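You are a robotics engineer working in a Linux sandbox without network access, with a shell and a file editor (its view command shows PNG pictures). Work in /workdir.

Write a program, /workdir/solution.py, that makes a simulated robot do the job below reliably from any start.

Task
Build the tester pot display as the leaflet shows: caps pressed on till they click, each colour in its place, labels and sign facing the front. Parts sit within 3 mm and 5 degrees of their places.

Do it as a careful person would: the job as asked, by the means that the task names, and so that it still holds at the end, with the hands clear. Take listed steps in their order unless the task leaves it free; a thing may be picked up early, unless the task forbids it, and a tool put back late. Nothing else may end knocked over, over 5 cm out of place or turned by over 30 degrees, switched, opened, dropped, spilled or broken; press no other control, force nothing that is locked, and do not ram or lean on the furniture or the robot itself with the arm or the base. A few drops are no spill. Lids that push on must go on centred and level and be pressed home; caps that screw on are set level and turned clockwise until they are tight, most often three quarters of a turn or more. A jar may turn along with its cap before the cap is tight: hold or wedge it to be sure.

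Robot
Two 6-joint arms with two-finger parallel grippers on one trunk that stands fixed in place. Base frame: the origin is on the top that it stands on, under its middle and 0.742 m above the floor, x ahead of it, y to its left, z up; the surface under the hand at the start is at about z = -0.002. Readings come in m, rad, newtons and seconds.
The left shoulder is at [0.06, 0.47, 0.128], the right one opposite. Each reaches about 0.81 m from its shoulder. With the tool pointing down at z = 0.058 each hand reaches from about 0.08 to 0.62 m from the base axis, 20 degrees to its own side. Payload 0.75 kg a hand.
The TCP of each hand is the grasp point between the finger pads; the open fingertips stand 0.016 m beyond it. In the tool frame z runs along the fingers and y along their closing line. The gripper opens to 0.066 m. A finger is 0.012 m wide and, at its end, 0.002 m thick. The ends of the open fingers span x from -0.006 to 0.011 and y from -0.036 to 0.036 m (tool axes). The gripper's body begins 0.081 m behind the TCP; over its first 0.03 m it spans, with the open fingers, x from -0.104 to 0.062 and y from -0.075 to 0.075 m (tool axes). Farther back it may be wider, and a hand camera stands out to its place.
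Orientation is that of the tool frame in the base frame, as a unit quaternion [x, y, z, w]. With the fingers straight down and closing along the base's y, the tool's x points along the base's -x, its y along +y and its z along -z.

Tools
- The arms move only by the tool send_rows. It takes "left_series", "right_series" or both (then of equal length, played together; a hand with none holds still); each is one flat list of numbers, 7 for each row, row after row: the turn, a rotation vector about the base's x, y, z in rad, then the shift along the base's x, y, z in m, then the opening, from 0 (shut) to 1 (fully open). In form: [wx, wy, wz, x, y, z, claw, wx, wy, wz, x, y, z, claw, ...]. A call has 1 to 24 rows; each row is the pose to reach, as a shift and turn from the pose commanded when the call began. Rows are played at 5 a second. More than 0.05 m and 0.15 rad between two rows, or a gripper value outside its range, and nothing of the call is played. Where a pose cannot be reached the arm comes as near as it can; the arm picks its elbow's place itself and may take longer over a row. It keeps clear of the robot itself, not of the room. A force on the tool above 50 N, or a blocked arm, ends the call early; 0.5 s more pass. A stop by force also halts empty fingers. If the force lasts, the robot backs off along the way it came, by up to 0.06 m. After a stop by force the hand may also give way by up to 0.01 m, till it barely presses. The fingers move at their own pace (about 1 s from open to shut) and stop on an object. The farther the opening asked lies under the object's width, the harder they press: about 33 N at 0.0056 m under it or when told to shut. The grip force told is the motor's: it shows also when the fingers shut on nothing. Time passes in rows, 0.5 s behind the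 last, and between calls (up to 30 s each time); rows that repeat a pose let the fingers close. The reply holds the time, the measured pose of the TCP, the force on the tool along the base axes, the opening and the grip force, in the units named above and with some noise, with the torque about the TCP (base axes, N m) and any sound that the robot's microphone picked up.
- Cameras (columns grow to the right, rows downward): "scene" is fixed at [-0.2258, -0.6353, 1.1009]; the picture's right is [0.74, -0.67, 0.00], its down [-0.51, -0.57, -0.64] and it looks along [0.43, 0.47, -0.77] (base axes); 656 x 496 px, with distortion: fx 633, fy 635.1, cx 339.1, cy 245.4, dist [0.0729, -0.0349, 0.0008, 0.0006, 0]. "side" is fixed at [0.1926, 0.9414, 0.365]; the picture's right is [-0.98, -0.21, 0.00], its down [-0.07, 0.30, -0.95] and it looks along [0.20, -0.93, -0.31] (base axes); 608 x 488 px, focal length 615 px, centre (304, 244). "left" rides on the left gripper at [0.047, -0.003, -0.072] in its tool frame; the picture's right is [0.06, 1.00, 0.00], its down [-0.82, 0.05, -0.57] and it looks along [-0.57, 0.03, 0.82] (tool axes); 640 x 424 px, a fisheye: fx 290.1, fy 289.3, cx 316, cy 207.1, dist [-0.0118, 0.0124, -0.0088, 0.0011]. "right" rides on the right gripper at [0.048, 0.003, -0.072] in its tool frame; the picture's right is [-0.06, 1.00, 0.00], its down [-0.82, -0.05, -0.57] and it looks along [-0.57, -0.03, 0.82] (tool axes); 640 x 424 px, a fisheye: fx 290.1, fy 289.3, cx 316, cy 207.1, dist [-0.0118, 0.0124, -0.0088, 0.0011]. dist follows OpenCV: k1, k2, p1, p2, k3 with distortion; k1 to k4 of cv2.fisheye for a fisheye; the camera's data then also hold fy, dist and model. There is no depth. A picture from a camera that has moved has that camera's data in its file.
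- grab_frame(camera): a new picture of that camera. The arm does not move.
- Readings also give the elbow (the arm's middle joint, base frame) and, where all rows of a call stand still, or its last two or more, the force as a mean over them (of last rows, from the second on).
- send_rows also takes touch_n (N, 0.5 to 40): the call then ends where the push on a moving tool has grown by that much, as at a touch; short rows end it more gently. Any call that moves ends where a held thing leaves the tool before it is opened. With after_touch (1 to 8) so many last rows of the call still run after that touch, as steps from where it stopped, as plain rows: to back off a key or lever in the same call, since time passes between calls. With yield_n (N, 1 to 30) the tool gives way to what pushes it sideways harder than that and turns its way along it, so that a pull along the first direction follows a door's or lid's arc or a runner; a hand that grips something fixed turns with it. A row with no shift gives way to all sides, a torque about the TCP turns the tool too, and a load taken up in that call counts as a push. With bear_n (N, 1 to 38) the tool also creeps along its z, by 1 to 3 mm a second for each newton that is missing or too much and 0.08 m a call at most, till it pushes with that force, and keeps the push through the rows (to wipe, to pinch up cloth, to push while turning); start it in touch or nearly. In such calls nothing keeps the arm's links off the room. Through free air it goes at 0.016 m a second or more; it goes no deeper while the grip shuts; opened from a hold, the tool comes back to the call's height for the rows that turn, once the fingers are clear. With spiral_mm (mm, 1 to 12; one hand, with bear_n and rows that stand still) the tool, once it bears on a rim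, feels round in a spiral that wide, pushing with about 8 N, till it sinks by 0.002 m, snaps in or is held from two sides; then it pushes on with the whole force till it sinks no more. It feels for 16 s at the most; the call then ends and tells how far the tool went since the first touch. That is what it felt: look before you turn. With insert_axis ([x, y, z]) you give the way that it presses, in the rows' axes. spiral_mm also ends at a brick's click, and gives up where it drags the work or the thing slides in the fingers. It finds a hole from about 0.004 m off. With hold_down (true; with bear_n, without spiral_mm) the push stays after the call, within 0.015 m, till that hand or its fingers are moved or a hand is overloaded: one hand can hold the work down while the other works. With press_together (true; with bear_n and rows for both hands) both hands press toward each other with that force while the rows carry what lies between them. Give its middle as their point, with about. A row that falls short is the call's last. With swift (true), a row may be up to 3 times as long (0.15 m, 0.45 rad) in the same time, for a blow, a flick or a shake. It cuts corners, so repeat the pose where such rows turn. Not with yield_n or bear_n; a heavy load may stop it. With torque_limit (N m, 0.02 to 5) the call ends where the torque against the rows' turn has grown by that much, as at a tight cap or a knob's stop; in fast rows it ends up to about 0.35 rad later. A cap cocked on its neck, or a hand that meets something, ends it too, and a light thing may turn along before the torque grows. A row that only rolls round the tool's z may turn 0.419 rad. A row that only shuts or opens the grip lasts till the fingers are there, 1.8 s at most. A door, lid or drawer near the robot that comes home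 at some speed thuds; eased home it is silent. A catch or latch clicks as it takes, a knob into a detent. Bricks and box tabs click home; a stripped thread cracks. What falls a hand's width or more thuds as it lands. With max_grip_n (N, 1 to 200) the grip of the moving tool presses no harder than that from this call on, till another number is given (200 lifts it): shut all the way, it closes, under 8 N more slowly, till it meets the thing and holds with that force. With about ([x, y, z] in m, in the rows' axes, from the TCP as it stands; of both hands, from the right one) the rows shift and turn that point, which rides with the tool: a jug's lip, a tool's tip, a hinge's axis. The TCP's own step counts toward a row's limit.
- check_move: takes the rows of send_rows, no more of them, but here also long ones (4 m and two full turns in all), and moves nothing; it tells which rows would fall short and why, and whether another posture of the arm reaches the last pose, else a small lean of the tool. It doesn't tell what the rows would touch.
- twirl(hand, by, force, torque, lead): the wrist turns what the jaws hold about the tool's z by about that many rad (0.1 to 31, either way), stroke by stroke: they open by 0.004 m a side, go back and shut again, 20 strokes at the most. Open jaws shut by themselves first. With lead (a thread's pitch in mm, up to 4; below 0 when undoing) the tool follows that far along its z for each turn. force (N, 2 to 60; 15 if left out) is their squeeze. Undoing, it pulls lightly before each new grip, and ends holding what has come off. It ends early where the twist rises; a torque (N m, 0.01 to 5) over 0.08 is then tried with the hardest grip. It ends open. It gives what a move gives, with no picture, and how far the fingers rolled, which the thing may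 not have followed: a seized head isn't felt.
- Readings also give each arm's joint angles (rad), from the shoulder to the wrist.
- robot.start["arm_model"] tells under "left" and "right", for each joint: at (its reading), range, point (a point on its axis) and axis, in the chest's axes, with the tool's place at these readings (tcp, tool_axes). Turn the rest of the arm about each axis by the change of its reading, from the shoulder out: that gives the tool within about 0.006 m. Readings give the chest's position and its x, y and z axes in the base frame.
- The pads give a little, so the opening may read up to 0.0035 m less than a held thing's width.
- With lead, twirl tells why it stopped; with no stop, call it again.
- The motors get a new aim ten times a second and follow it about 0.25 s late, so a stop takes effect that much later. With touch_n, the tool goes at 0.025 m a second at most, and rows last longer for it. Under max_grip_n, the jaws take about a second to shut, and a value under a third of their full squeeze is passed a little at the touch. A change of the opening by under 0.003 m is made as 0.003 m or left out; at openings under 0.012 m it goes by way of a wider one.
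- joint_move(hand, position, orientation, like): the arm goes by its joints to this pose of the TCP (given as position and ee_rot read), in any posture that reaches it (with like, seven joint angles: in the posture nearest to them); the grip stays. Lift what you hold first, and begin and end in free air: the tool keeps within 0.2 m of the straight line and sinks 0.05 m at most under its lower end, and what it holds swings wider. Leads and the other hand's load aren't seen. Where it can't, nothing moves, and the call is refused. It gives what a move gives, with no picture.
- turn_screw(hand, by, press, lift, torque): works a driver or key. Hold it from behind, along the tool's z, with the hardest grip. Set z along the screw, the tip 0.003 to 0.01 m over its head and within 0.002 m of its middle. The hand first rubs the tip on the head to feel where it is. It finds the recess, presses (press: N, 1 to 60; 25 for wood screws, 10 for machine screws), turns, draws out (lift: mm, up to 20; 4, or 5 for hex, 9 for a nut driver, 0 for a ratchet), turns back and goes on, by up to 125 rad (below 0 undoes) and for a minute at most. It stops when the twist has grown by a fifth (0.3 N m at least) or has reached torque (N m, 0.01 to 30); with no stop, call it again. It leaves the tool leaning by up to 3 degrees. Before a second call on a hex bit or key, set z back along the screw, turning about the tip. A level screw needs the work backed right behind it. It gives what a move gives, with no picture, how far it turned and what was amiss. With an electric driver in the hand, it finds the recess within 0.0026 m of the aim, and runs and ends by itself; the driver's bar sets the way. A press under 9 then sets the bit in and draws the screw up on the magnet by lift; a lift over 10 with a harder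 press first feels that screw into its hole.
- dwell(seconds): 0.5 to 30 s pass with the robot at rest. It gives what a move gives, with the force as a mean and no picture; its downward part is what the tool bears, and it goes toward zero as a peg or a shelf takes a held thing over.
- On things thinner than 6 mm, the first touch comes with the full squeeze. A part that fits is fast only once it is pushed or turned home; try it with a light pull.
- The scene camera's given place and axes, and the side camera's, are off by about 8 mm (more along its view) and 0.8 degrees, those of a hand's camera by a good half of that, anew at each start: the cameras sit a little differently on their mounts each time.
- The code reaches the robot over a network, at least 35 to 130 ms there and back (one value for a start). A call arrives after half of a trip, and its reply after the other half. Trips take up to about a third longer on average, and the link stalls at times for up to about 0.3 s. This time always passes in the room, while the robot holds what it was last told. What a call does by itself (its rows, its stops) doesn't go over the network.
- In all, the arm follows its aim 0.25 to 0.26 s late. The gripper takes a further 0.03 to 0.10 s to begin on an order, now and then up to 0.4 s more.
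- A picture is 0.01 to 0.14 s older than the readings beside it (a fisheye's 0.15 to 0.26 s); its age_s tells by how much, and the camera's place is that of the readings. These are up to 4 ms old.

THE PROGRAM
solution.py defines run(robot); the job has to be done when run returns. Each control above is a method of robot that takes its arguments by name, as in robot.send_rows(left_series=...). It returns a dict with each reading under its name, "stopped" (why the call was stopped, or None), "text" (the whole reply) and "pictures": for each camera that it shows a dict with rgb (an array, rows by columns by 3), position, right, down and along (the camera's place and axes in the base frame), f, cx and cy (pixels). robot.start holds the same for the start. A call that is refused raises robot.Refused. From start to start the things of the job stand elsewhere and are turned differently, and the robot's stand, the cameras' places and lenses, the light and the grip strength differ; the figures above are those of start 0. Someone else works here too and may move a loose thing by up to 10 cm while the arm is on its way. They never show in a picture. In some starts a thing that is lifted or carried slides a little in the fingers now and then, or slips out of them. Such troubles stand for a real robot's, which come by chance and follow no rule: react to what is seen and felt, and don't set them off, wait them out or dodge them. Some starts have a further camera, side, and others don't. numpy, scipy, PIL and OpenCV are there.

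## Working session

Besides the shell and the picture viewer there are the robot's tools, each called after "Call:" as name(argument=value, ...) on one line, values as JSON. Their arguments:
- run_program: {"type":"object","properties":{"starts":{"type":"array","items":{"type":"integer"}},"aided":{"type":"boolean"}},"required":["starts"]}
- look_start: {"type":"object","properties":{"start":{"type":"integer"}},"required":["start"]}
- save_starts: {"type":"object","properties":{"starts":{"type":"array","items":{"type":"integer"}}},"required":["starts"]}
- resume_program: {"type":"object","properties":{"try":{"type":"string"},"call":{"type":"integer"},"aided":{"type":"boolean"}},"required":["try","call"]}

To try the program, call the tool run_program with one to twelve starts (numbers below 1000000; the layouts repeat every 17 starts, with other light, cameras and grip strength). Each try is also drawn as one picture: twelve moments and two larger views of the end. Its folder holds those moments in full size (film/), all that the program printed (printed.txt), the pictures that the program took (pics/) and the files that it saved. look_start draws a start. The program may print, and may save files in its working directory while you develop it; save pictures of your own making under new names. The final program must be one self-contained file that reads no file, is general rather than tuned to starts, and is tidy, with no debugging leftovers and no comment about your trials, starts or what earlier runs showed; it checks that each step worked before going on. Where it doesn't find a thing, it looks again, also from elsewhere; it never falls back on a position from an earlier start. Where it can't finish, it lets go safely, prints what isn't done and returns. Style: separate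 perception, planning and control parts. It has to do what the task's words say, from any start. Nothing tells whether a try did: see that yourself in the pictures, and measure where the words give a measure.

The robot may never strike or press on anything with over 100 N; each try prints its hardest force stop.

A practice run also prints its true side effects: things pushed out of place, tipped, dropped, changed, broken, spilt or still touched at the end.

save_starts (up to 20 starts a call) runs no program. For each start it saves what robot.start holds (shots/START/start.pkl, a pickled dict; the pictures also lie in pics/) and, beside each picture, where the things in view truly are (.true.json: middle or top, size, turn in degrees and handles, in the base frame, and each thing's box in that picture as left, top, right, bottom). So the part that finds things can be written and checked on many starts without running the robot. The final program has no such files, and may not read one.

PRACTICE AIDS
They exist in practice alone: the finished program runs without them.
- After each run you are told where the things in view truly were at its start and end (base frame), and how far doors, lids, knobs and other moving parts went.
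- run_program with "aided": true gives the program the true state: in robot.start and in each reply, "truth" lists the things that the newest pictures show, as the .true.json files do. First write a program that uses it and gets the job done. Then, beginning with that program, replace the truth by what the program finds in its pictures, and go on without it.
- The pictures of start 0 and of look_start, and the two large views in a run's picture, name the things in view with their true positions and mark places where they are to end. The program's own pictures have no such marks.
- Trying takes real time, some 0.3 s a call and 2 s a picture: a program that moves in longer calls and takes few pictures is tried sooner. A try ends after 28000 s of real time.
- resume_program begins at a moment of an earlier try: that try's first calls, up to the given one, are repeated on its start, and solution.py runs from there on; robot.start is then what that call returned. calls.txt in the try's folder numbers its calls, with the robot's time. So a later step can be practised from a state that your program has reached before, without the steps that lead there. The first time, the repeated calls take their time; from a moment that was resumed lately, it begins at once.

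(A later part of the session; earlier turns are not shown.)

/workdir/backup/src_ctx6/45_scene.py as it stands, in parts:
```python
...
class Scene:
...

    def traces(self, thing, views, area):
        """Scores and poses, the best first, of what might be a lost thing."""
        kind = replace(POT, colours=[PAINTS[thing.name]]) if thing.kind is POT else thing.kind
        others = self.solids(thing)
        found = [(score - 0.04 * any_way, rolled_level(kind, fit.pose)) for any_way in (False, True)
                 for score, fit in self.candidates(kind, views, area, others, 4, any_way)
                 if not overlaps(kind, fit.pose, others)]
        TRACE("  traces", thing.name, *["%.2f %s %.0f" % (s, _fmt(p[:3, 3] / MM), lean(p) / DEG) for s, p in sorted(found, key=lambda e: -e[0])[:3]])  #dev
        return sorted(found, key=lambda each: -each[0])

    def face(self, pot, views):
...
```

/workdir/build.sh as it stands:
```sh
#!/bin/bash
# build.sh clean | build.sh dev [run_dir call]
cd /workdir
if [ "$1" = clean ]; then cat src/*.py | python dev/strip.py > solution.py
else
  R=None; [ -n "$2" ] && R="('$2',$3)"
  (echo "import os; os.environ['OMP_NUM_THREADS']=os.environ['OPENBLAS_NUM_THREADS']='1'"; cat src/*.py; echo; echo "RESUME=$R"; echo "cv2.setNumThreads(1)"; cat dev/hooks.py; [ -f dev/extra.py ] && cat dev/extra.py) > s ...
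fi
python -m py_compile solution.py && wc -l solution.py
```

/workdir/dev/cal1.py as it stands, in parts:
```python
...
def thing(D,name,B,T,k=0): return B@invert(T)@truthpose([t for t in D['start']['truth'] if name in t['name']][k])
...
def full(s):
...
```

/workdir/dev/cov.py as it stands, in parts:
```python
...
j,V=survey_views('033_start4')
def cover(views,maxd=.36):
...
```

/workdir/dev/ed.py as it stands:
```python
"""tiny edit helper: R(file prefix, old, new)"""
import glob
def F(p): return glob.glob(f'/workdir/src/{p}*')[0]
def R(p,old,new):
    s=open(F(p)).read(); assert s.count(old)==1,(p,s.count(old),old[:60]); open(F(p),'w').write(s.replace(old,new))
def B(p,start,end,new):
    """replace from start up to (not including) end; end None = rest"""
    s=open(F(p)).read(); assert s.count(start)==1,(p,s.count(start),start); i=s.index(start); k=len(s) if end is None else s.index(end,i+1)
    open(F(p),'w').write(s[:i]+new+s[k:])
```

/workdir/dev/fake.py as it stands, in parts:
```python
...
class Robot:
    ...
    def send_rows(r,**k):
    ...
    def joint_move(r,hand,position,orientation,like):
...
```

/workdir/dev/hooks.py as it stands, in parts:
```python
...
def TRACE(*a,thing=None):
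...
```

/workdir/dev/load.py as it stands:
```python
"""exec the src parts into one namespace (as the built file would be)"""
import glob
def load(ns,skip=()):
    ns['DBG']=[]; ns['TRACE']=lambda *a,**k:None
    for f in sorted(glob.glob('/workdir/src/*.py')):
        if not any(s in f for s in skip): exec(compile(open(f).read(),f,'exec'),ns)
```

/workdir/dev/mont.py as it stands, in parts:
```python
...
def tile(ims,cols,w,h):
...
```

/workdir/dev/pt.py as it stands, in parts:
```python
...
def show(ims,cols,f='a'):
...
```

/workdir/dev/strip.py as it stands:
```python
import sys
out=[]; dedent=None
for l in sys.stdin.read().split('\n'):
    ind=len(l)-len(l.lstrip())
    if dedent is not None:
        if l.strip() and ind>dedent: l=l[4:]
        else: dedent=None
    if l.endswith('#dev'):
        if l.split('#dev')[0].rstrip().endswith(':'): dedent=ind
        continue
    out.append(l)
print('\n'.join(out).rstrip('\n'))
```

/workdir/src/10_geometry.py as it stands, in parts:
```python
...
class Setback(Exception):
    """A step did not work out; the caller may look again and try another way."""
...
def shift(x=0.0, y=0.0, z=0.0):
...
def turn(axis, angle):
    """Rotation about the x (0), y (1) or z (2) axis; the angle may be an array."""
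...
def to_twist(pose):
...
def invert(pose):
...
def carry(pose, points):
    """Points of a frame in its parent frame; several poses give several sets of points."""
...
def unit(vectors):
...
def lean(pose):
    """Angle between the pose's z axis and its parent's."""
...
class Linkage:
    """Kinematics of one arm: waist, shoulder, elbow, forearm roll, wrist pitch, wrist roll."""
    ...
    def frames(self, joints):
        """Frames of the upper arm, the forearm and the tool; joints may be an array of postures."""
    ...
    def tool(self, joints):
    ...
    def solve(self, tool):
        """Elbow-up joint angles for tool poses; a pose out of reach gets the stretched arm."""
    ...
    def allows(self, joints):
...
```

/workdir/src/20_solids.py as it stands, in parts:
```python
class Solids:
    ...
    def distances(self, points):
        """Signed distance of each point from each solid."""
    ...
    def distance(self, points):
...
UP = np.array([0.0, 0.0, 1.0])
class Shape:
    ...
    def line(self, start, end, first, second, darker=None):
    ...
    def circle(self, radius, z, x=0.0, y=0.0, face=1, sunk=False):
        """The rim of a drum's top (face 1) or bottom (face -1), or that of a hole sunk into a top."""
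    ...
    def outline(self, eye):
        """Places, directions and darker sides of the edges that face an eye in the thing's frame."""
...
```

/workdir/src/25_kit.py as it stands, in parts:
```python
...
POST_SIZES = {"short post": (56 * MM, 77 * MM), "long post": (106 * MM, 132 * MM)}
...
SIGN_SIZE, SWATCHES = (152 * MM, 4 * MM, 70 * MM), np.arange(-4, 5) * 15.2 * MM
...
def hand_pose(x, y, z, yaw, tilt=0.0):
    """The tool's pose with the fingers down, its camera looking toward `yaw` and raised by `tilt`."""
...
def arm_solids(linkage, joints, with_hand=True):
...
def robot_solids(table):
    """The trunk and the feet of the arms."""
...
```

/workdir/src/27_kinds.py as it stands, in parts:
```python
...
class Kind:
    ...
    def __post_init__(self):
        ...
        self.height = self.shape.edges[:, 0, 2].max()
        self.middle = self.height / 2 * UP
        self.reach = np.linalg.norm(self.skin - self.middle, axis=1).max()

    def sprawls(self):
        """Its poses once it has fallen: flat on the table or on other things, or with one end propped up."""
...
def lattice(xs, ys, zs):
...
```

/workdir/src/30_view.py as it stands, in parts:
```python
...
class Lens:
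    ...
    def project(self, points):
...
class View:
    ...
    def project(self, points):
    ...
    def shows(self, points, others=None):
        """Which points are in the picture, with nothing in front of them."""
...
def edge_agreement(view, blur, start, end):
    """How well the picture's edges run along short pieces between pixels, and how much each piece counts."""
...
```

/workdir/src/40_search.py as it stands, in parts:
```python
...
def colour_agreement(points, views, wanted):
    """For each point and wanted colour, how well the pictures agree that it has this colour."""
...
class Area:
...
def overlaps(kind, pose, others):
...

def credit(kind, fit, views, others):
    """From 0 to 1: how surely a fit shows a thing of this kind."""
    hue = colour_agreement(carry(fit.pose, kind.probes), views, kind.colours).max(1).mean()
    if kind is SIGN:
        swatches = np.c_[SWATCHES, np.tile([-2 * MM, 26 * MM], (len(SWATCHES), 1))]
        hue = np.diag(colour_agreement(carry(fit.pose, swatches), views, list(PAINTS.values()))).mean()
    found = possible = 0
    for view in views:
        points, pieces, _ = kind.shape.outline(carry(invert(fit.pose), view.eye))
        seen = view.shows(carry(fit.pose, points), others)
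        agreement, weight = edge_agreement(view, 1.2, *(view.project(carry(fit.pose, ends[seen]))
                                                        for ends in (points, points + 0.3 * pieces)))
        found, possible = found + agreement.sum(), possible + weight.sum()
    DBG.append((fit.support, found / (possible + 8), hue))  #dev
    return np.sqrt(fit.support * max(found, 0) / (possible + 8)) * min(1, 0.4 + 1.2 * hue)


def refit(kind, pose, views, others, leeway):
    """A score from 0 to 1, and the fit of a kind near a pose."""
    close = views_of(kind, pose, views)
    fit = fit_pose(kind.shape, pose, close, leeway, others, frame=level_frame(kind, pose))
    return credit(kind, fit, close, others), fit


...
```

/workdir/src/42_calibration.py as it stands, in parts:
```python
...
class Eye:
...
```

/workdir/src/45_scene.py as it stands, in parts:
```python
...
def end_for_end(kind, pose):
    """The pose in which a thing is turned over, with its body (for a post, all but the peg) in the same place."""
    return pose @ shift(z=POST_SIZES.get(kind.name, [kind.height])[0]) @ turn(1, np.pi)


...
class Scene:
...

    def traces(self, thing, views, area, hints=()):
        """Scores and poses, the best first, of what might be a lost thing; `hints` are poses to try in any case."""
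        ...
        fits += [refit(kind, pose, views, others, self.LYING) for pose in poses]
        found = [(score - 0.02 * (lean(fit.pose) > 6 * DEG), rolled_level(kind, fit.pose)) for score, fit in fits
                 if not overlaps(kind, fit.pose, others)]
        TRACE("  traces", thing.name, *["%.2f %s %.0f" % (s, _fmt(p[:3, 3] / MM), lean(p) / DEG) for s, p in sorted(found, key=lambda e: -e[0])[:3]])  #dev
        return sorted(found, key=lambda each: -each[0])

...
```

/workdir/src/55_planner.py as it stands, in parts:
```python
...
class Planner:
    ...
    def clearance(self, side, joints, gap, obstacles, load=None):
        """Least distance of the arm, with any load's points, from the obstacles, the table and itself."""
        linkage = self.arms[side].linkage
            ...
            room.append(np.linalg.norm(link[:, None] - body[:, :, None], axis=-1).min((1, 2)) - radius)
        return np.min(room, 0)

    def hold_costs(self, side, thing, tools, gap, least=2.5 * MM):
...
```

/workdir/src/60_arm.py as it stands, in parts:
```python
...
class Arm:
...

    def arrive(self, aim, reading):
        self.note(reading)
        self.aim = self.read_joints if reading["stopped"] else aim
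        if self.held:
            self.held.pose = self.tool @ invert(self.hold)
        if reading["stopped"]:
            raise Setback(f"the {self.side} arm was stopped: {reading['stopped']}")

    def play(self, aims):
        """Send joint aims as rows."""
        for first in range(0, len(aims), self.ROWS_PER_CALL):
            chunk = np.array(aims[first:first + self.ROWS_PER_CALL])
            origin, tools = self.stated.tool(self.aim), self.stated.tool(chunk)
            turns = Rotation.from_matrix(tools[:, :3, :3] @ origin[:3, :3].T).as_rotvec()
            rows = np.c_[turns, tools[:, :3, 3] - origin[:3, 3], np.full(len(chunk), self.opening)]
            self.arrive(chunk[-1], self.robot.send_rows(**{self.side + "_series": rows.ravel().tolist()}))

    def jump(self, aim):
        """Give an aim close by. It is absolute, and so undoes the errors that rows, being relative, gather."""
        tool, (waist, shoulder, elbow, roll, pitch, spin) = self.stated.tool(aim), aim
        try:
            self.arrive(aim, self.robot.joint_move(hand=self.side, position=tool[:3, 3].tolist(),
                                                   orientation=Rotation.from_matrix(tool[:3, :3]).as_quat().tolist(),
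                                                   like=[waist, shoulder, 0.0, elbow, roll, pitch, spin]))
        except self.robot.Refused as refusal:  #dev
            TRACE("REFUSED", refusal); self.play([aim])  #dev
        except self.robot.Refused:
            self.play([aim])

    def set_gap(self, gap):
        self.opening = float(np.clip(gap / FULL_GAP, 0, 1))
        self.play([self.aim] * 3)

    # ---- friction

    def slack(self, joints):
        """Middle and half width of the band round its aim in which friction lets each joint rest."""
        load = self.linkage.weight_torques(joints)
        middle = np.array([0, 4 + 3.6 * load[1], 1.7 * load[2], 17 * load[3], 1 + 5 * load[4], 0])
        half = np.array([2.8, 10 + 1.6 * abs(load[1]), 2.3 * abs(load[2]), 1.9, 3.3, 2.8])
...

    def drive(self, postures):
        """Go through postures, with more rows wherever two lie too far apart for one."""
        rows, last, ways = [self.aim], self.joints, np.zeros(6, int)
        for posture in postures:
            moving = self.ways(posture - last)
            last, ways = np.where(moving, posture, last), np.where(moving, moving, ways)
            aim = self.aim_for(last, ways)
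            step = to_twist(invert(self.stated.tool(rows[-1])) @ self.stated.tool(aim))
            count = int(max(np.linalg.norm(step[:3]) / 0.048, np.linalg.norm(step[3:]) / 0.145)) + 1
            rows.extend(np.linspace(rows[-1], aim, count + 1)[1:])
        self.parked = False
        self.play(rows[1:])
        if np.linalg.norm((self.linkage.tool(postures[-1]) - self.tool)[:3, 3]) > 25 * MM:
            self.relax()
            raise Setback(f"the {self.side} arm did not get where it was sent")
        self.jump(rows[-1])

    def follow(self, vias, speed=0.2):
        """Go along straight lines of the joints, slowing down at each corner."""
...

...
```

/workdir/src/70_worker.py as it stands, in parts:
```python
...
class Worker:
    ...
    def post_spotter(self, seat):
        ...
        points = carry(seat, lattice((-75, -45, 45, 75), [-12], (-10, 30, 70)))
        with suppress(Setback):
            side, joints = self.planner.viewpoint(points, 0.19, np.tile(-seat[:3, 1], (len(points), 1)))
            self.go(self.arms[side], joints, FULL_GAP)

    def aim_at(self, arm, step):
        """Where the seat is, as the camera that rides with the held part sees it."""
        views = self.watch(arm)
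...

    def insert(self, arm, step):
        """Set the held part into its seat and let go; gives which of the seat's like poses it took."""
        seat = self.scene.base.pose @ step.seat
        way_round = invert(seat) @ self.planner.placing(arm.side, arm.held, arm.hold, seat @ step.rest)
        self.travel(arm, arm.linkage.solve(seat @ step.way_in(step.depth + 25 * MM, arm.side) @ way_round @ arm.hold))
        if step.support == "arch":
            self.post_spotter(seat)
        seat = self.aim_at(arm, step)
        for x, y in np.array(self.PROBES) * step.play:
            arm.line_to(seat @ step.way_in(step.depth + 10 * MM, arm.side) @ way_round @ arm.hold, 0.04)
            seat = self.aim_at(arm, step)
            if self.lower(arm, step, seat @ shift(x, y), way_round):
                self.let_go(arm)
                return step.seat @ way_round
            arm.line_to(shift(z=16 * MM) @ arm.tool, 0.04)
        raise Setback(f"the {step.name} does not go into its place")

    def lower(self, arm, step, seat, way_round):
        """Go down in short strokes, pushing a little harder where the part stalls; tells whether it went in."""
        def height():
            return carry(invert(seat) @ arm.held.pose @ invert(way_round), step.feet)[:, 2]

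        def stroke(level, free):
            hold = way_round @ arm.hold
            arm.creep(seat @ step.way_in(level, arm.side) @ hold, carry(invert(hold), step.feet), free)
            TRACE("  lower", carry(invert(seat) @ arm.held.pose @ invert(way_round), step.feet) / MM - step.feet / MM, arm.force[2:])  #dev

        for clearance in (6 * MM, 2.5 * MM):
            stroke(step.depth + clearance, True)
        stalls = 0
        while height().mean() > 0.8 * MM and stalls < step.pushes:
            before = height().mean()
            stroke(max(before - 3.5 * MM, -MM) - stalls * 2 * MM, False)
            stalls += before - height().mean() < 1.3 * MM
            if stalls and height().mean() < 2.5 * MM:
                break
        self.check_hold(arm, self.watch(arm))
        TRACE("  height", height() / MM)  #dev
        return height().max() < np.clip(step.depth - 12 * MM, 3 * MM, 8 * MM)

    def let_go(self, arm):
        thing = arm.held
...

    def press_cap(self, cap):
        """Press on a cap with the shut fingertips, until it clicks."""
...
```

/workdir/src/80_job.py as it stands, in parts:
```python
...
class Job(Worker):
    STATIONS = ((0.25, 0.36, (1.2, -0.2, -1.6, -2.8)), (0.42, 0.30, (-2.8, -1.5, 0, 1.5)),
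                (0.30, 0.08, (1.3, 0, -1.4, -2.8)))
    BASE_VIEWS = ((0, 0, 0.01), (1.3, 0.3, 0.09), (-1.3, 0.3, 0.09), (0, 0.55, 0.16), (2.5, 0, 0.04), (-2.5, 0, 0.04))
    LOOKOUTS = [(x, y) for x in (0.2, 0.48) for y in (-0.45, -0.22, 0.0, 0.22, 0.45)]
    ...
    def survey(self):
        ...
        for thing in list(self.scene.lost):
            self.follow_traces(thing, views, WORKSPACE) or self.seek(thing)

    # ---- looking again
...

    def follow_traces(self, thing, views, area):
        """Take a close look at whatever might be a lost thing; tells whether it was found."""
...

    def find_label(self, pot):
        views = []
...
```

Call:
run_program(starts=[0], aided=true)

```text
start 0: the program ran to its end; ended at 8 s after 150 calls; force stops 0; side effects: none; picture: runs/034_start0/film.png
truly, at the start (base frame, m): display base middle [0.322, 0.086, 0.011], turned -98.0 degrees; short post middle [0.143, -0.366, 0.036], turned 31.0 degrees; short post middle [0.473, -0.057, 0.036], turned 98.0 degrees; long post middle [0.355, -0.324, 0.069], turned -112.0 degrees; long post middle [0.411, -0.346, 0.069], turned -112.0 degrees; long shelf middle [0.324, -0.128, 0.003], turned 170.0 degrees; short shelf middle [0.303, -0.21, 0.003], turned -8.0 degrees; sign arch middle [0.545, 0.35, 0.046], turned -100.0 degrees; header sign middle [0.621, -0.274, 0.038], turned -107.0 degrees; red tester pot middle [0.41, 0.379, 0.024], turned 64.0 degrees; orange tester pot middle [0.49, 0.446, 0.024], turned -126.0 degrees; yellow tester pot middle [0.177, 0.186, 0.024], turned -88.0 degrees; green tester pot middle [0.407, 0.455, 0.024], turned -134.0 degrees; teal tester pot middle [0.293, 0.471, 0.024], turned -67.0 degrees; blue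 tester pot middle [0.518, 0.142, 0.024], turned -165.0 degrees; purple tester pot middle [0.226, 0.288, 0.024], turned -66.0 degrees
truly, at the end (base frame, m): display base middle [0.322, 0.086, 0.011], turned -98.0 degrees; short post middle [0.143, -0.366, 0.036], turned 31.0 degrees; short post middle [0.473, -0.057, 0.036], turned 98.0 degrees; long post middle [0.355, -0.324, 0.069], turned -112.0 degrees; long post middle [0.411, -0.346, 0.069], turned -112.0 degrees; long shelf middle [0.324, -0.128, 0.003], turned 170.0 degrees; short shelf middle [0.303, -0.21, 0.003], turned -8.0 degrees; sign arch middle [0.545, 0.35, 0.046], turned -100.0 degrees; header sign middle [0.621, -0.274, 0.038], turned -107.0 degrees; red tester pot middle [0.41, 0.379, 0.024], turned 64.0 degrees; orange tester pot middle [0.49, 0.446, 0.024], turned -126.0 degrees; yellow tester pot middle [0.177, 0.186, 0.024], turned -88.0 degrees; green tester pot middle [0.407, 0.455, 0.024], turned -134.0 degrees; teal tester pot middle [0.293, 0.471, 0.024], turned -67.0 degrees; blue tester pot middle [0.518, 0.142, 0.024], turned -165.0 degrees; purple tester pot middle [0.226, 0.288, 0.024], turned -66.0 degrees
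every row is in reach
right hand would fall short: row 18, 19, 20, 21, 22, 23 (row 18: the arm would meet the robot's body; short by 0.006 m and 0.0 rad; no clear posture reaches the last pose from here)
```

```bash
cd /workdir && ./build.sh dev && cd dev && cat > body.py <<'E'
from pt import *
import re
from collections import Counter
out=pickle.load(open('/workdir/runs/034_start0/body.pkl','rb')); L=Linkage('right'); why=Counter(); B=[]; OK=[]
for P,t in out:
    m=re.search(r'\(row (\d+): ([^;]*); short by ([\d.]+) m and ([\d.]+)',t)
    if not m: OK+=list(P[2:]); continue
    why[m[2]]+=1; k=int(m[1])-1; OK+=list(P[2:k])
    if 'body' in m[2] and k>2:
        f=1-min(float(m[3])/.01,1); Q=P[k].copy(); Q[:3,3]=P[k-1][:3,3]+f*(P[k][:3,3]-P[k-1][:3,3]); B.append(Q)
print(why,len(B))
c,r=hand_balls(.066); c=np.r_[c,finger_points(.066)]; r=np.r_[r,np.zeros(len(c)-len(r))]
rows=[]
for Q in B:
    q=L.solve(Q); X=carry(Q,c); d=robot_solids(0).distances(X)-r; i,k=np.unravel_index(d.argmin(),d.shape)
    up=carry(L.frames(q)[0],np.linspace(0,.3,31)[:,None]*UP); du=cdist(up,X)-r; a,b=np.unravel_index(du.argmin(),du.shape)
    rows.append((d.min()*1000,i,k,X[k,2]*1000,du.min()*1000,a*10,b,q[0],q[2]))
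for x in sorted(rows)[::3]: print(np.round(x,1))
im=np.full((700,700,3),255,np.uint8)
for Q in OK:
    X=carry(Q,c)
    for p,rr in zip(X,r): cv2.circle(im,(int(np.hypot(p[0]-.06,p[1]+.47)*2000),int(690-p[2]*2000)),int(rr*2000),(200,200,255),-1)
for x in range(0,350,50): cv2.line(im,(2*x,0),(2*x,700),(0,0,0)); cv2.line(im,(0,690-2*x),(700,690-2*x),(0,0,0))
show([im],1)
E
python body.py
```

```text
2704 solution.py
Counter({"the arm would meet the robot's body": 116, 'joint 6 at its end (1 is at the shoulder)': 4}) 116
[-42.8   3.   15.  134.4  25.7   0.   15.    0.7   2.8]
[-32.6   3.   84.  123.1  27.4   0.   87.    0.9   2.6]
[-29.    3.    2.  145.6  40.5   0.    0.   -1.3   2.7]
[-27.3   3.   84.  126.9  32.5   0.   87.   -0.3   2.6]
[-24.9   3.    1.  148.5  46.5   0.    1.    0.2   2.7]
[-22.5   3.   52.  128.5  42.5   0.   54.    0.8   2.6]
[-21.7   3.   71.  132.3  42.5   0.   73.    0.6   2.6]
[-20.5   3.   43.  139.5  42.3   0.   52.    1.5   2.6]
[-18.9   3.   28.  141.1  32.6   0.   56.    0.5   2.5]
[-18.6   3.    2.  148.3  52.5   0.    2.    1.5   2.6]
[-17.5   3.   42.  142.5  32.2   0.   35.    0.6   2.5]
[-16.3   3.   14.  154.7  48.6  10.    4.   -0.5   2.7]
[-15.2   3.   74.  143.9  51.2  10.    0.    0.8   2.6]
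[-14.1   3.   10.  137.4  54.5   0.   10.    1.4   2.9]
[-13.    3.   28.  147.   47.9   0.   35.   -1.4   2.5]
[-10.9   3.   28.  149.1  51.8  10.   38.   -1.3   2.5]
[-10.5   3.   33.  143.1  59.5   0.   33.   -0.1   2.6]
[ -8.3   3.   20.  174.4  64.4   0.   22.    0.9   2.9]
[ -0.9   3.    4.  146.8  69.2   0.    4.    0.6   2.7]
[  0.9   2.   84.   18.9 105.5  40.   14.    1.3   2.5]
[  3.5   3.   39.  163.5  56.1  40.    1.   -0.7   2.6]
[  5.4   2.   35.   22.3 125.5   0.    1.    0.5   2.5]
[  6.1   3.   80.  160.9  59.   50.    2.   -1.5   2.6]
[ 10.4   3.   10.  172.7  83.7   0.    6.    0.1   2.6]
[ 12.    3.   10.  150.9  82.6   0.   10.    1.5   2.7]
[ 14.2   3.   11.  174.8  86.1   0.    1.    0.7   2.6]
[ 15.4   3.   28.  175.4  61.8  50.   39.   -2.    2.5]
[ 19.2   3.   10.  164.5  88.5   0.    6.   -0.    2.6]
[ 21.3   3.    9.  113.2  90.3   0.    9.    1.5   2.7]
[ 21.9   3.   10.  146.2  90.4   0.    8.   -0.6   2.7]
[ 22.8   3.    9.  145.2  92.1   0.    9.    0.6   2.6]
[ 23.1   3.   11.  159.   91.9   0.    7.    1.1   2.6]
[ 23.5   2.   51.   29.2 110.9   0.    5.    0.6   2.6]
[ 25.    3.    8.  150.   95.1   0.    8.   -0.5   2.6]
[ 26.1   3.   10.  116.1  94.8   0.   10.    1.4   2.7]
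[ 27.6   3.    1.  129.9  95.6   0.    1.    0.5   2.5]
[ 30.3   2.   86.   31.  100.    0.    8.   -0.7   2.6]
[ 32.    3.    0.  119.  100.3   0.    0.   -0.6   2.5]
[ 35.5   3.   23.  179.7 110.2  10.   23.    1.    2.5]
```

View /workdir/view/a.png

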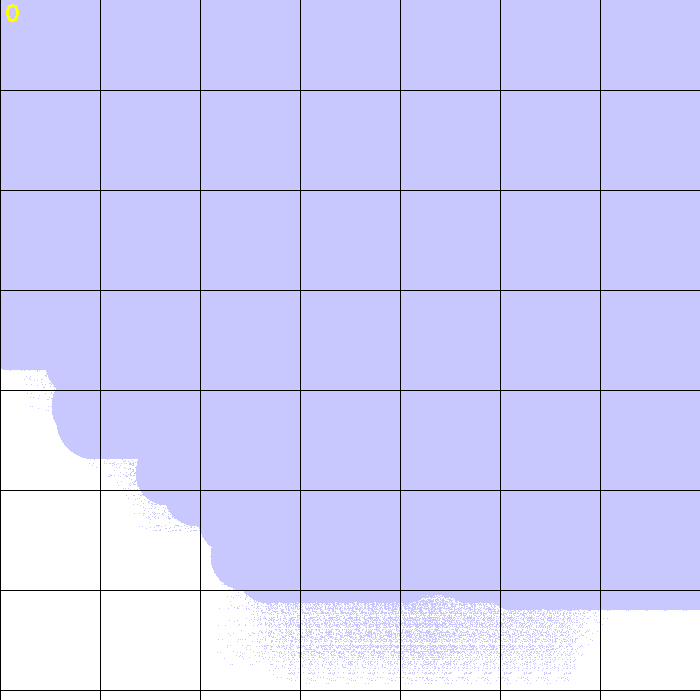

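```bash
cd /workdir/dev && cat >> body.py <<'E'
print()
for Q,x in sorted(zip(B,rows),key=lambda e:-e[1][0])[:36:2]:
    X=carry(Q,c)-[.06,-.47,0]; q=L.solve(Q); sh=carry(invert(Q),np.array([[.06,-.47,.128],[.06,-.47,.07],[.06,-.47,.0]]))
    print('%.0f'%x[0],'tcp',np.round((Q[:3,3]-[.06,-.47,0])*1000),'q',np.round(q,1),'shoulder in tool',np.round(sh[0]*1000),np.round(sh[1]*1000))
E
python body.py | tail -18
```

```text
39 tcp [136.  63.  86.] q [ 0.  -0.2  2.5  0.3  1.4 -2.7] shoulder in tool [-89. 128.   8.] [-57. 128.  57.]
35 tcp [ 96. 146.  30.] q [ 1.1 -0.4  2.7 -0.1  0.8  0.8] shoulder in tool [ 129. -108. -109.] [ 134. -108.  -51.]
32 tcp [155. -16.  68.] q [-0.6 -0.2  2.5  0.4  1.3  0.6] shoulder in tool [  77. -147.  -23.] [  46. -147.   26.]
31 tcp [121. 104.  59.] q [ 0.6 -0.4  2.6  0.1  1.1  0.7] shoulder in tool [ 114. -121.  -51.] [ 104. -121.    6.]
29 tcp [ 88. 109.  65.] q [ 1.2 -0.1  2.4 -0.2  1.4  2.9] shoulder in tool [-125.  -88.   16.] [-90. -88.  62.]
28 tcp [149.  17.  77.] q [ 0.5 -0.3  2.5 -0.3  1.3 -0.6] shoulder in tool [ 82. 134. -17.] [ 57. 134.  35.]
27 tcp [160. 102.  27.] q [ 0.2 -0.4  2.8  0.6  0.7  1.5] shoulder in tool [ -85. -133. -147.] [-108. -133.  -93.]
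26 tcp [176.  27.  21.] q [ 0.  -0.3  2.6  0.1  0.8  1.2] shoulder in tool [  46. -175. -103.] [  39. -175.  -45.]
25 tcp [148. -83.  51.] q [-0.5 -0.4  2.6 -0.1  1.   1.9] shoulder in tool [ -40. -166.  -75.] [ -37. -166.  -17.]
24 tcp [158.  75.  25.] q [ 0.4 -0.3  2.7  0.1  0.8 -1.6] shoulder in tool [  12.  174. -104.] [ 15. 174. -46.]
23 tcp [ 78. 128.  60.] q [ 1.5 -0.2  2.5 -0.4  1.3  2.6] shoulder in tool [ -82. -140.  -28.] [ -50. -140.   21.]
23 tcp [130. 100.  64.] q [ 1.1 -0.4  2.6 -0.4  1.1 -0.9] shoulder in tool [ 27. 164. -58.] [  4. 164.  -4.]
23 tcp [ 70. 144.  38.] q [ 1.1 -0.4  2.7  0.   0.9  0.6] shoulder in tool [ 126. -105.  -83.] [ 122. -105.  -25.]
23 tcp [179. -14.  21.] q [-0.4 -0.4  2.8  0.5  0.7 -1.5] shoulder in tool [  81.  135. -138.] [ 99. 135. -83.]
22 tcp [174.  13.  59.] q [-0.6 -0.3  2.7  0.6  1.1  0.9] shoulder in tool [  -5. -167.  -88.] [ -38. -167.  -40.]
21 tcp [172. -26.  26.] q [-0.7 -0.1  2.6  0.6  1.1 -2.6] shoulder in tool [-59. 174. -83.] [-25. 174. -36.]
21 tcp [155. -27.  37.] q [-0.4 -0.2  2.5  0.2  1.1 -2.7] shoulder in tool [-137.  110.  -46.] [-117.  110.    8.]
19 tcp [148. -70.  76.] q [-0.  -0.5  2.6 -0.4  1.1  2. ] shoulder in tool [   6. -162.  -57.] [  25. -162.   -2.]
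```

```bash
cd /workdir/dev && cat >> body.py <<'E'
print()
def now(P):
    P=np.array(P); X=carry(P,c); d=np.array([(robot_solids(0).distances(x)-r).min() for x in X])
    U=carry(L.frames(L.solve(P))[0],np.linspace(.05,.3,6)[:,None]*UP); e=np.linalg.norm(U[:,None]-X[:,:28,None],axis=-1).min((1,2))-.055
    return np.minimum(d,e)
Bq=np.array(B)[now(B)>0]; Oq=np.array(OK)[now(OK)>0]; print(len(Bq),len(Oq)); res=[]
for a,b,x,h in itertools.product((58,75,90,110),(40,60,80,100),(0,30,60),(.06,.1,.128,.16)):
    pts=lattice((-x,x),(-a,a),[-b]); f=lambda P:np.linalg.norm(carry(P,pts)[:,:,None]-(np.array([.06,-.47,0])+np.array([h])[:,None]*UP),axis=-1).min((1,2))
    R=np.sort(f(Bq))[-4]; res.append(((f(Oq)<R).sum(),a,b,x,h,round(R*1000),np.round(np.sort(f(Bq))[-3:]*1000)))
for x in sorted(res,key=lambda e:e[0])[:6]: print(x)
E
python body.py | tail -7
```

```text
60 1909
(np.int64(345), 58, 40, 30, 0.1, 123, array([124., 128., 128.]))
(np.int64(394), 58, 60, 0, 0.1, 148, array([148., 149., 153.]))
(np.int64(430), 58, 60, 30, 0.1, 136, array([136., 140., 140.]))
(np.int64(445), 58, 40, 0, 0.06, 161, array([166., 170., 170.]))
(np.int64(455), 58, 40, 0, 0.1, 141, array([146., 147., 148.]))
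(np.int64(461), 75, 40, 30, 0.1, 122, array([122., 122., 127.]))
```

```bash
cd /workdir/dev && python - <<'E'
from ed import *
# credit with post details
B('40','def credit(','def refit(','''def credit(kind, fit, views, others):
    """From 0 to 1: how surely a fit shows a thing of this kind."""
    hue = colour_agreement(carry(fit.pose, kind.probes), views, kind.colours).max(1).mean()
    if kind is SIGN:
        swatches = np.c_[SWATCHES, np.tile([-2 * MM, 26 * MM], (len(SWATCHES), 1))]
        hue = np.diag(colour_agreement(carry(fit.pose, swatches), views, list(PAINTS.values()))).mean()
    found, possible = np.zeros(3), np.zeros(3)
    for view in views:
        points, pieces, _ = kind.shape.outline(carry(invert(fit.pose), view.eye))
        seen = view.shows(carry(fit.pose, points), others)
        agreement, weight = edge_agreement(view, 1.2, *(view.project(carry(fit.pose, ends[seen]))
                                                        for ends in (points, points + 0.3 * pieces)))
        parts = np.where(np.abs(unit(pieces[seen])[:, 2]) > 0.9, points[seen, 2] > kind.body_height, 2)
        found, possible = found + np.bincount(parts, agreement, 3), possible + np.bincount(parts, weight, 3)
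    score = np.sqrt(fit.support * max(found.sum(), 0) / (possible.sum() + 8)) * min(1, 0.4 + 1.2 * hue)
    DBG.append((fit.support, found.sum() / (possible.sum() + 8), hue))  #dev
    if kind in POSTS.values():  # any wooden bar has sides like a post's, so its peg and rims have to show as well
        sides, peg, rims = found / (possible + 5)
        score *= np.clip(0.2 + 2.4 * min(peg, rims) / max(sides, 0.1), 0.2, 1)
    return score


''')
R('27','''        self.middle = self.height / 2 * UP
''','''        self.body_height = POST_SIZES.get(self.name, [self.height])[0]
        self.middle = self.height / 2 * UP
''')
R('45','''    """The pose in which a thing is turned over, with its body (for a post, all but the peg) in the same place."""
    return pose @ shift(z=POST_SIZES.get(kind.name, [kind.height])[0]) @ turn(1, np.pi)
''','''    return pose @ shift(z=kind.body_height) @ turn(1, np.pi)
''')
R('45','''                 if not overlaps(kind, fit.pose, others)]
        TRACE("  traces"''','''                 if self.has_room(kind, fit.pose, others)]
        TRACE("  traces"''')
R('45','''    def traces(self''','''    def has_room(self, kind, pose, others):
        """Whether a thing could rest there: sunk neither into the table nor into other things, and not afloat."""
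        skin = carry(pose, kind.skin)
        above_table, apart = skin[:, 2].min() - self.table, others.distance(skin).min()
        return (min(above_table, apart) > -5 * MM and (above_table < 32 * MM or apart < 6 * MM)
                and not overlaps(kind, pose, others))

    def traces(self''')
E
grep -n "def box\|def drum" ../src/20_solids.py; grep -n "add_box\|solids" ../src/25_kit.py | head -20
```

```text
68:def box(low, high):
73:def drum(radius, bottom, top, x=0.0, y=0.0):
29:    shape.add_box(length, width, 0, height, foot=False)
56:    shape.solids += drum(3.6 * MM, shoulder, height)
64:    shape.solids += drum(6 * MM, 0, CAP_HEIGHT)
70:    shape.add_box(2 * hole + 32 * MM, SHELF_WIDTH, 0, SHELF_THICKNESS)
81:    shape.add_box(169 * MM, ARCH_WIDTH, 63.3 * MM, ARCH_HEIGHT)
92:    shape.add_box(length, thickness, 0, height)
103:    shape.add_box(236 * MM, 50 * MM, 0, RACK_HEIGHT)
118:    shape.add_box(420 * MM, 4 * MM, 0, 301 * MM)
119:    shape.solids += box([-0.21, 0, 0], [0.21, 0.06, 0.28]) + box([-0.21, 0, 0], [0.21, 0.12, 0.17])
158:def arm_solids(linkage, joints, with_hand=True):
161:    solids = rod(linkage.shoulder, carry(upper, [0, 0, 0.32]), 35 * MM) + rod(elbow, wrist, 42 * MM)
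163:        solids += (box([-0.03, -0.07, -0.085], [0.03, 0.07, 0.018]) + box([-0.04, -0.08, -0.23], [0.065, 0.08, -0.06])
165:    return solids
168:def robot_solids(table):
170:    solids = drum(58 * MM, table, 0.06) + drum(40 * MM, table, 1.0)
172:        solids += drum(108 * MM, table, 20 * MM, 0.06, y) + drum(68 * MM, table, 0.16, 0.06, y)
173:    return solids
```

```bash
cd /workdir/dev && python - <<'E'
from ed import *
B('45','    def has_room(','    def traces(','''    def has_room(self, kind, pose, others):
        """Whether a thing could rest there: not afloat, and not sunk into anything but a socket."""
        skin = carry(pose, kind.skin)
        above_table, apart = skin[:, 2].min() - self.table, others.distance(skin).min()
        if above_table < -6 * MM or above_table > 32 * MM and apart > 6 * MM:
            return False
        if lean(pose) < 15 * DEG:
            return not overlaps(kind, shift(z=SOCKET_DEPTH / 2) @ pose, others)
        return apart > -8 * MM and not overlaps(kind, pose, others)

''')
R('27','''    def sprawls(self):
        """Its poses once it has fallen: flat on the table or on other things, or with one end propped up."""
        poses = [shift(z=level) @ rest for rest in self.rests for level in (0, 12 * MM, BASE_SIZE[2])]
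''','''    def sprawls(self, levels):
        """Its poses once it has fallen: flat on tops at some levels, or with one end propped up."""
        poses = [shift(z=level) @ rest for rest in self.rests for level in levels]
''')
R('45','''        rests = kind.sprawls() if any_way else [shift(z=self.RAISED.get(kind, 0)) @ kind.rests[0]]
''','''        rests = [shift(z=self.RAISED.get(kind, 0)) @ kind.rests[0]]
        if any_way:
            shelves = [thing.seat[2, 3] + 7 * MM for thing in self.seated if thing.kind in SHELVES.values()]
            rests = kind.sprawls([0, 11 * MM, 24 * MM, *shelves])
''')
R('48','''SOCKET_DEPTH, RECESS_DEPTH, SLOT_DEPTH = 16 * MM, 6 * MM, 12 * MM
''','')
R('25','''RECESS_RADIUS, SOCKET_RADIUS = 22.1 * MM, 10.35 * MM
''','''RECESS_RADIUS, SOCKET_RADIUS = 22.1 * MM, 10.35 * MM
SOCKET_DEPTH, RECESS_DEPTH, SLOT_DEPTH = 16 * MM, 6 * MM, 12 * MM
''')
# way in
B('48','    def way_in(','    @property\n    def play','''    def way_in(self, seat, level, shoulder):
        """The part's pose at a height above its seat. The sign goes in corner first, then along to the slot's end."""
        if self.support != "arch":
            return seat @ shift(z=level)
        levels, toward_arm = np.array([0, 5.3, 10, 13]) * MM, np.copysign(1, carry(invert(self.seat), shoulder)[0])
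        return (seat @ shift(toward_arm * np.interp(level, levels, [0, 2, 2, -3.5]) * MM, 0, level)
                @ turn(1, toward_arm * np.interp(level, levels, [0, 1, 1, 1]) * SIGN_SLANT))

''')
E
grep -n "way_in" ../src/*.py
```

```text
../src/48_leaflet.py:26:    def way_in(self, seat, level, shoulder):
../src/70_worker.py:141:        self.travel(arm, arm.linkage.solve(seat @ step.way_in(step.depth + 25 * MM, arm.side) @ way_round @ arm.hold))
../src/70_worker.py:146:            arm.line_to(seat @ step.way_in(step.depth + 10 * MM, arm.side) @ way_round @ arm.hold, 0.04)
../src/70_worker.py:161:            arm.creep(seat @ step.way_in(level, arm.side) @ hold, carry(invert(hold), step.feet), free)
```

```bash
cd /workdir/dev && python - <<'E'
from ed import *
R('48','carry(invert(self.seat), shoulder)','carry(invert(seat), shoulder)')
B('70','    def insert(','    def let_go(','''    def insert(self, arm, step):
        """Set the held part into its seat and let go; gives which of the seat's like poses it took."""
        def above(height):
            return step.way_in(seat, step.depth + height, arm.linkage.shoulder) @ way_round @ arm.hold

        seat = self.scene.base.pose @ step.seat
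        way_round = invert(seat) @ self.planner.placing(arm.side, arm.held, arm.hold, seat @ step.rest)
        self.travel(arm, arm.linkage.solve(above(25 * MM)))
        if step.support == "arch":
            self.post_spotter(seat)
        seat = self.aim_at(arm, step)
        for x, y in np.array(self.PROBES) * step.play:
            arm.line_to(above(10 * MM), 0.04)
            seat = self.aim_at(arm, step)
            if self.lower(arm, step, seat @ shift(x, y), way_round) or step.support == "table":
                self.let_go(arm)
                return step.seat @ way_round
            arm.line_to(shift(z=16 * MM) @ arm.tool, 0.04)
        raise Setback(f"the {step.name} does not go into its place")

    def lower(self, arm, step, seat, way_round):
        """Go down in short strokes, pushing a little harder where the part stalls; tells whether it went in."""
        def height():
            return carry(invert(seat) @ arm.held.pose @ invert(way_round), step.feet)[:, 2]

        def stroke(level, free):
            hold = way_round @ arm.hold
            arm.creep(step.way_in(seat, level, arm.linkage.shoulder) @ hold, carry(invert(hold), step.feet), free)
            TRACE("  lower", carry(invert(seat) @ arm.held.pose @ invert(way_round), step.feet) / MM - step.feet / MM, arm.force[2:])  #dev

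        for clearance in (6 * MM, 2.5 * MM):
            stroke(step.depth + clearance, True)
        stalls = 0
        while height().mean() > 0.8 * MM and stalls < step.pushes:
            before = height().mean()
            stroke(max(before - 3.5 * MM, -MM) - stalls * 2 * MM, False)
            stalls += before - height().mean() < 1.3 * MM
            if stalls and height().mean() < 2.5 * MM:
                break
        self.check_hold(arm, self.watch(arm))
        TRACE("  height", height() / MM)  #dev
        return height().max() < np.clip(step.depth - 12 * MM, 3 * MM, 8 * MM)

''')
# arm
B('60','    def arrive(','    def set_gap(','''    def arrive(self, aim, reading):
        self.note(reading)
        trouble = reading["stopped"] or "out of reach" in reading["text"] and "a pose was out of reach"
        self.aim = self.read_joints if trouble else aim
        if self.held:
            self.held.pose = self.tool @ invert(self.hold)
        if trouble:
            raise Setback(f"the {self.side} arm was stopped: {trouble}")

    def play(self, aims):
        """Send joint aims as rows, with more rows wherever two lie too far apart for one."""
        steps = [self.aim]
        for aim in aims:
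            step = to_twist(invert(self.stated.tool(steps[-1])) @ self.stated.tool(aim))
            count = int(max(np.linalg.norm(step[:3]) / 0.046, np.linalg.norm(step[3:]) / 0.14)) + 1
            steps.extend(np.linspace(steps[-1], aim, count + 1)[1:])
        for first in range(1, len(steps), self.ROWS_PER_CALL):
            chunk = np.array(steps[first:first + self.ROWS_PER_CALL])
            origin, tools = self.stated.tool(self.aim), self.stated.tool(chunk)
            turns = Rotation.from_matrix(tools[:, :3, :3] @ origin[:3, :3].T).as_rotvec()
            rows = np.c_[turns, tools[:, :3, 3] - origin[:3, 3], np.full(len(chunk), self.opening)]
            try:
                self.arrive(chunk[-1], self.robot.send_rows(**{self.side + "_series": rows.ravel().tolist()}))
            except self.robot.Refused as refusal:
                raise Setback(f"a move of the {self.side} arm was refused: {refusal}") from None

    def jump(self, aim):
        """Give an aim close by. It is absolute, and so undoes the errors that rows, being relative, gather."""
        tool, (waist, shoulder, elbow, roll, pitch, spin) = self.stated.tool(aim), aim
        try:
            self.arrive(aim, self.robot.joint_move(hand=self.side, position=tool[:3, 3].tolist(),
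                                                   orientation=Rotation.from_matrix(tool[:3, :3]).as_quat().tolist(),
                                                   like=[waist, shoulder, 0.0, elbow, roll, pitch, spin]))
        except self.robot.Refused as refusal:  #dev
            TRACE("REFUSED", refusal); self.play([aim])  #dev
        except self.robot.Refused:
            self.play([aim])

''')
B('60','    def drive(','    def follow(','''    def drive(self, postures):
        """Go through postures, each joint aiming ahead by its friction."""
        aims, last, ways = [], self.joints, np.zeros(6, int)
        for posture in postures:
            moving = self.ways(posture - last)
            last, ways = np.where(moving, posture, last), np.where(moving, moving, ways)
            aims.append(self.aim_for(last, ways))
        self.parked = False
        self.play(aims)
        if np.linalg.norm((self.linkage.tool(postures[-1]) - self.tool)[:3, 3]) > 25 * MM:
            self.relax()
            raise Setback(f"the {self.side} arm did not get where it was sent")
        self.jump(aims[-1])

''')
R('55','''        return np.min(room, 0)
''','''        rail_ends = carry(tools, lattice([0], (-58, 58), [-60]))
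        room.append(np.linalg.norm(rail_ends - linkage.shoulder + 28 * MM * UP, axis=-1).min(1) - 146 * MM)
        room.append(np.linalg.norm(rail_ends[..., :2], axis=-1).min(1) - 95 * MM)
        return np.min(room, 0)
''')
R('55','''"""Least distance of the arm, with any load's points, from the obstacles, the table and itself."""''','''"""Least distance of the arm, with any load's points, from the obstacles, the table and the robot itself."""''')
R('80','''    STATIONS = ((0.25, 0.36, (1.2, -0.2, -1.6, -2.8)), (0.42, 0.30, (-2.8, -1.5, 0, 1.5)),
                (0.30, 0.08, (1.3, 0, -1.4, -2.8)))
''','''    STATIONS = ((0.25, 0.36, (1.2, -0.2, -1.6, -2.8)), (0.43, 0.51, (-1.4, 0.1, 1.6)), (0.42, 0.30, (1.5, 0, -1.5, -2.8)),
                (0.30, 0.08, (-2.8, -1.4, 0, 1.3)), (0.2, 0.22, (-2.9,)))
''')
R('80','''            self.follow_traces(thing, views, WORKSPACE) or self.seek(thing)
''','''            self.follow_traces(thing, views, WORKSPACE, 0.6) or self.seek(thing)
''')
B('80','    def follow_traces(','    def find_label(','''    def follow_traces(self, thing, views, area, least):
        """Take a close look at the likeliest traces of a lost thing; tells whether it was found."""
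        last, tried = thing.pose, []
        for score, pose in self.scene.traces(thing, views, area):
            middle = carry(pose, thing.kind.middle)
            if score < least * thing.kind.sure or len(tried) == 3:
                break
            if all(np.linalg.norm(middle - each) > 25 * MM for each in tried):
                tried.append(middle)
                self.scene.regain(thing, pose)
                with suppress(Setback):
                    if self.recognise(thing):
                        return True
                self.scene.lose(thing)
                thing.pose = last
        return False

    def recognise(self, thing):
        views = self.inspect(carry(thing.pose, thing.kind.skin[::5]), 0.13 + thing.kind.reach, count=3, without=[thing])
        traces = self.scene.traces(thing, views, Area(*thing.middle[:2], 40 * MM))
        if not traces or traces[0][0] < thing.kind.sure:
            return False
        thing.pose = traces[0][1]
        self.scene.note_stand(thing)
        self.scene.tell_ends(thing, views)
        return True

    def seek(self, thing):
        """Look for a lost thing: round where it was last seen, then all over the table."""
        spots, views = self.LOOKOUTS, []
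        if thing.pose is not None:
            last = thing.middle[:2]
            spots = [last] + sorted(spots, key=lambda spot: np.linalg.norm(spot - last))
        for spot in spots:
            with suppress(Setback):
                least = 0.75 if views else 0.45
                views += self.look_over(*spot, 0.1)
                if self.follow_traces(thing, views, Area(*spot, 0.2), least):
                    return
        self.follow_traces(thing, views, WORKSPACE, 0.4)

''')
B('45','    def traces(','        found = [(score','''    def traces(self, thing, views, area):
        """Scores and poses, the best first, of what might be a lost thing: in an area, or near its last pose."""
        kind, others = thing.kind, self.solids(thing)
        if kind is POT:
            kind = replace(POT, colours=[PAINTS[thing.name]], probes=lattice([0], [0], (6, 47)))
        fits = [each for any_way in (False, True) for each in self.candidates(kind, views, area, others, 4, any_way)]
        fits += [] if thing.pose is None else [refit(kind, thing.pose, views, others, self.LYING)]
        fits += [refit(kind, end_for_end(kind, fit.pose), views, others, self.LYING)
                 for _, fit in fits if fit.support > 0.4]
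''')
R('80','''            with suppress(Setback):
                if arm.held:
                    self.put_aside(arm)
            with suppress(Setback):
                self.park(arm)
''','''            for action in (self.put_aside, self.put_aside, self.put_down):
                with suppress(Setback):
                    if arm.held:
                        action(arm)
            with suppress(Setback):
                self.park(arm)
''')
R('70','''    def press_cap(''','''    def put_down(self, arm):
        """Lower the held thing right where it is until something bears it, and let go."""
        while carry(arm.held.pose, arm.held.kind.skin)[:, 2].min() > self.scene.table + MM:
            height = arm.tool[2, 3]
            arm.creep(shift(z=-5 * MM) @ arm.tool, PADS[None], free=False)
            if height - arm.tool[2, 3] < 1.5 * MM:
                break
        self.let_go(arm)

    def press_cap(''')
E
cd .. && ./build.sh dev && cd dev && cat >> cov.py <<'E'
    V2=V[24:]
    for a in j.arms.values():
        sg=a.stated.sign
        for T in [hand_pose(x,sg*y,.22,sg*yaw,.25) for x,y,yaws in Job.STATIONS for yaw in yaws]:
            q=a.linkage.solve(T); print(a.linkage.allows(q),q)
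            v=replace([v for v in V if v.side==a.side][0],pose=T@a.eye.mount,screens=arm_solids(a.linkage,q,False))
            if a.linkage.allows(q): V2.append(v)
    show([cover(V2)],1)
E
python cov.py | tail -16
```

```text
2755 solution.py
True [ 0.74 -0.41  2.03 -0.23  1.62  1.94]
True [ 0.62 -0.62  2.17 -0.1   1.37  0.43]
True [ 0.31 -0.52  2.11  0.24  1.49 -1.3 ]
True [ 0.38 -0.34  1.97  0.16  1.7  -2.42]
True [-0.24  0.05  1.56  0.25  1.55 -1.64]
True [-0.11 -0.12  1.75 -0.    1.26 -0.01]
True [ 0.03  0.05  1.57 -0.25  1.55  1.64]
True [ 0.55  0.21  1.35 -0.22  1.7   2.04]
True [ 0.5  -0.01  1.63 -0.12  1.3   0.52]
True [ 0.33  0.06  1.54  0.23  1.44 -1.19]
True [ 0.36  0.27  1.27  0.16  1.8  -2.42]
True [ 0.92  0.41  1.05  0.24  1.76 -1.85]
True [ 0.97  0.19  1.38  0.11  1.35 -0.44]
True [ 1.11  0.26  1.27 -0.22  1.5   1.12]
True [ 1.09  0.51  0.88 -0.18  1.93  2.34]
True [ 0.9  -0.18  1.82  0.23  1.61 -2.  ]
```

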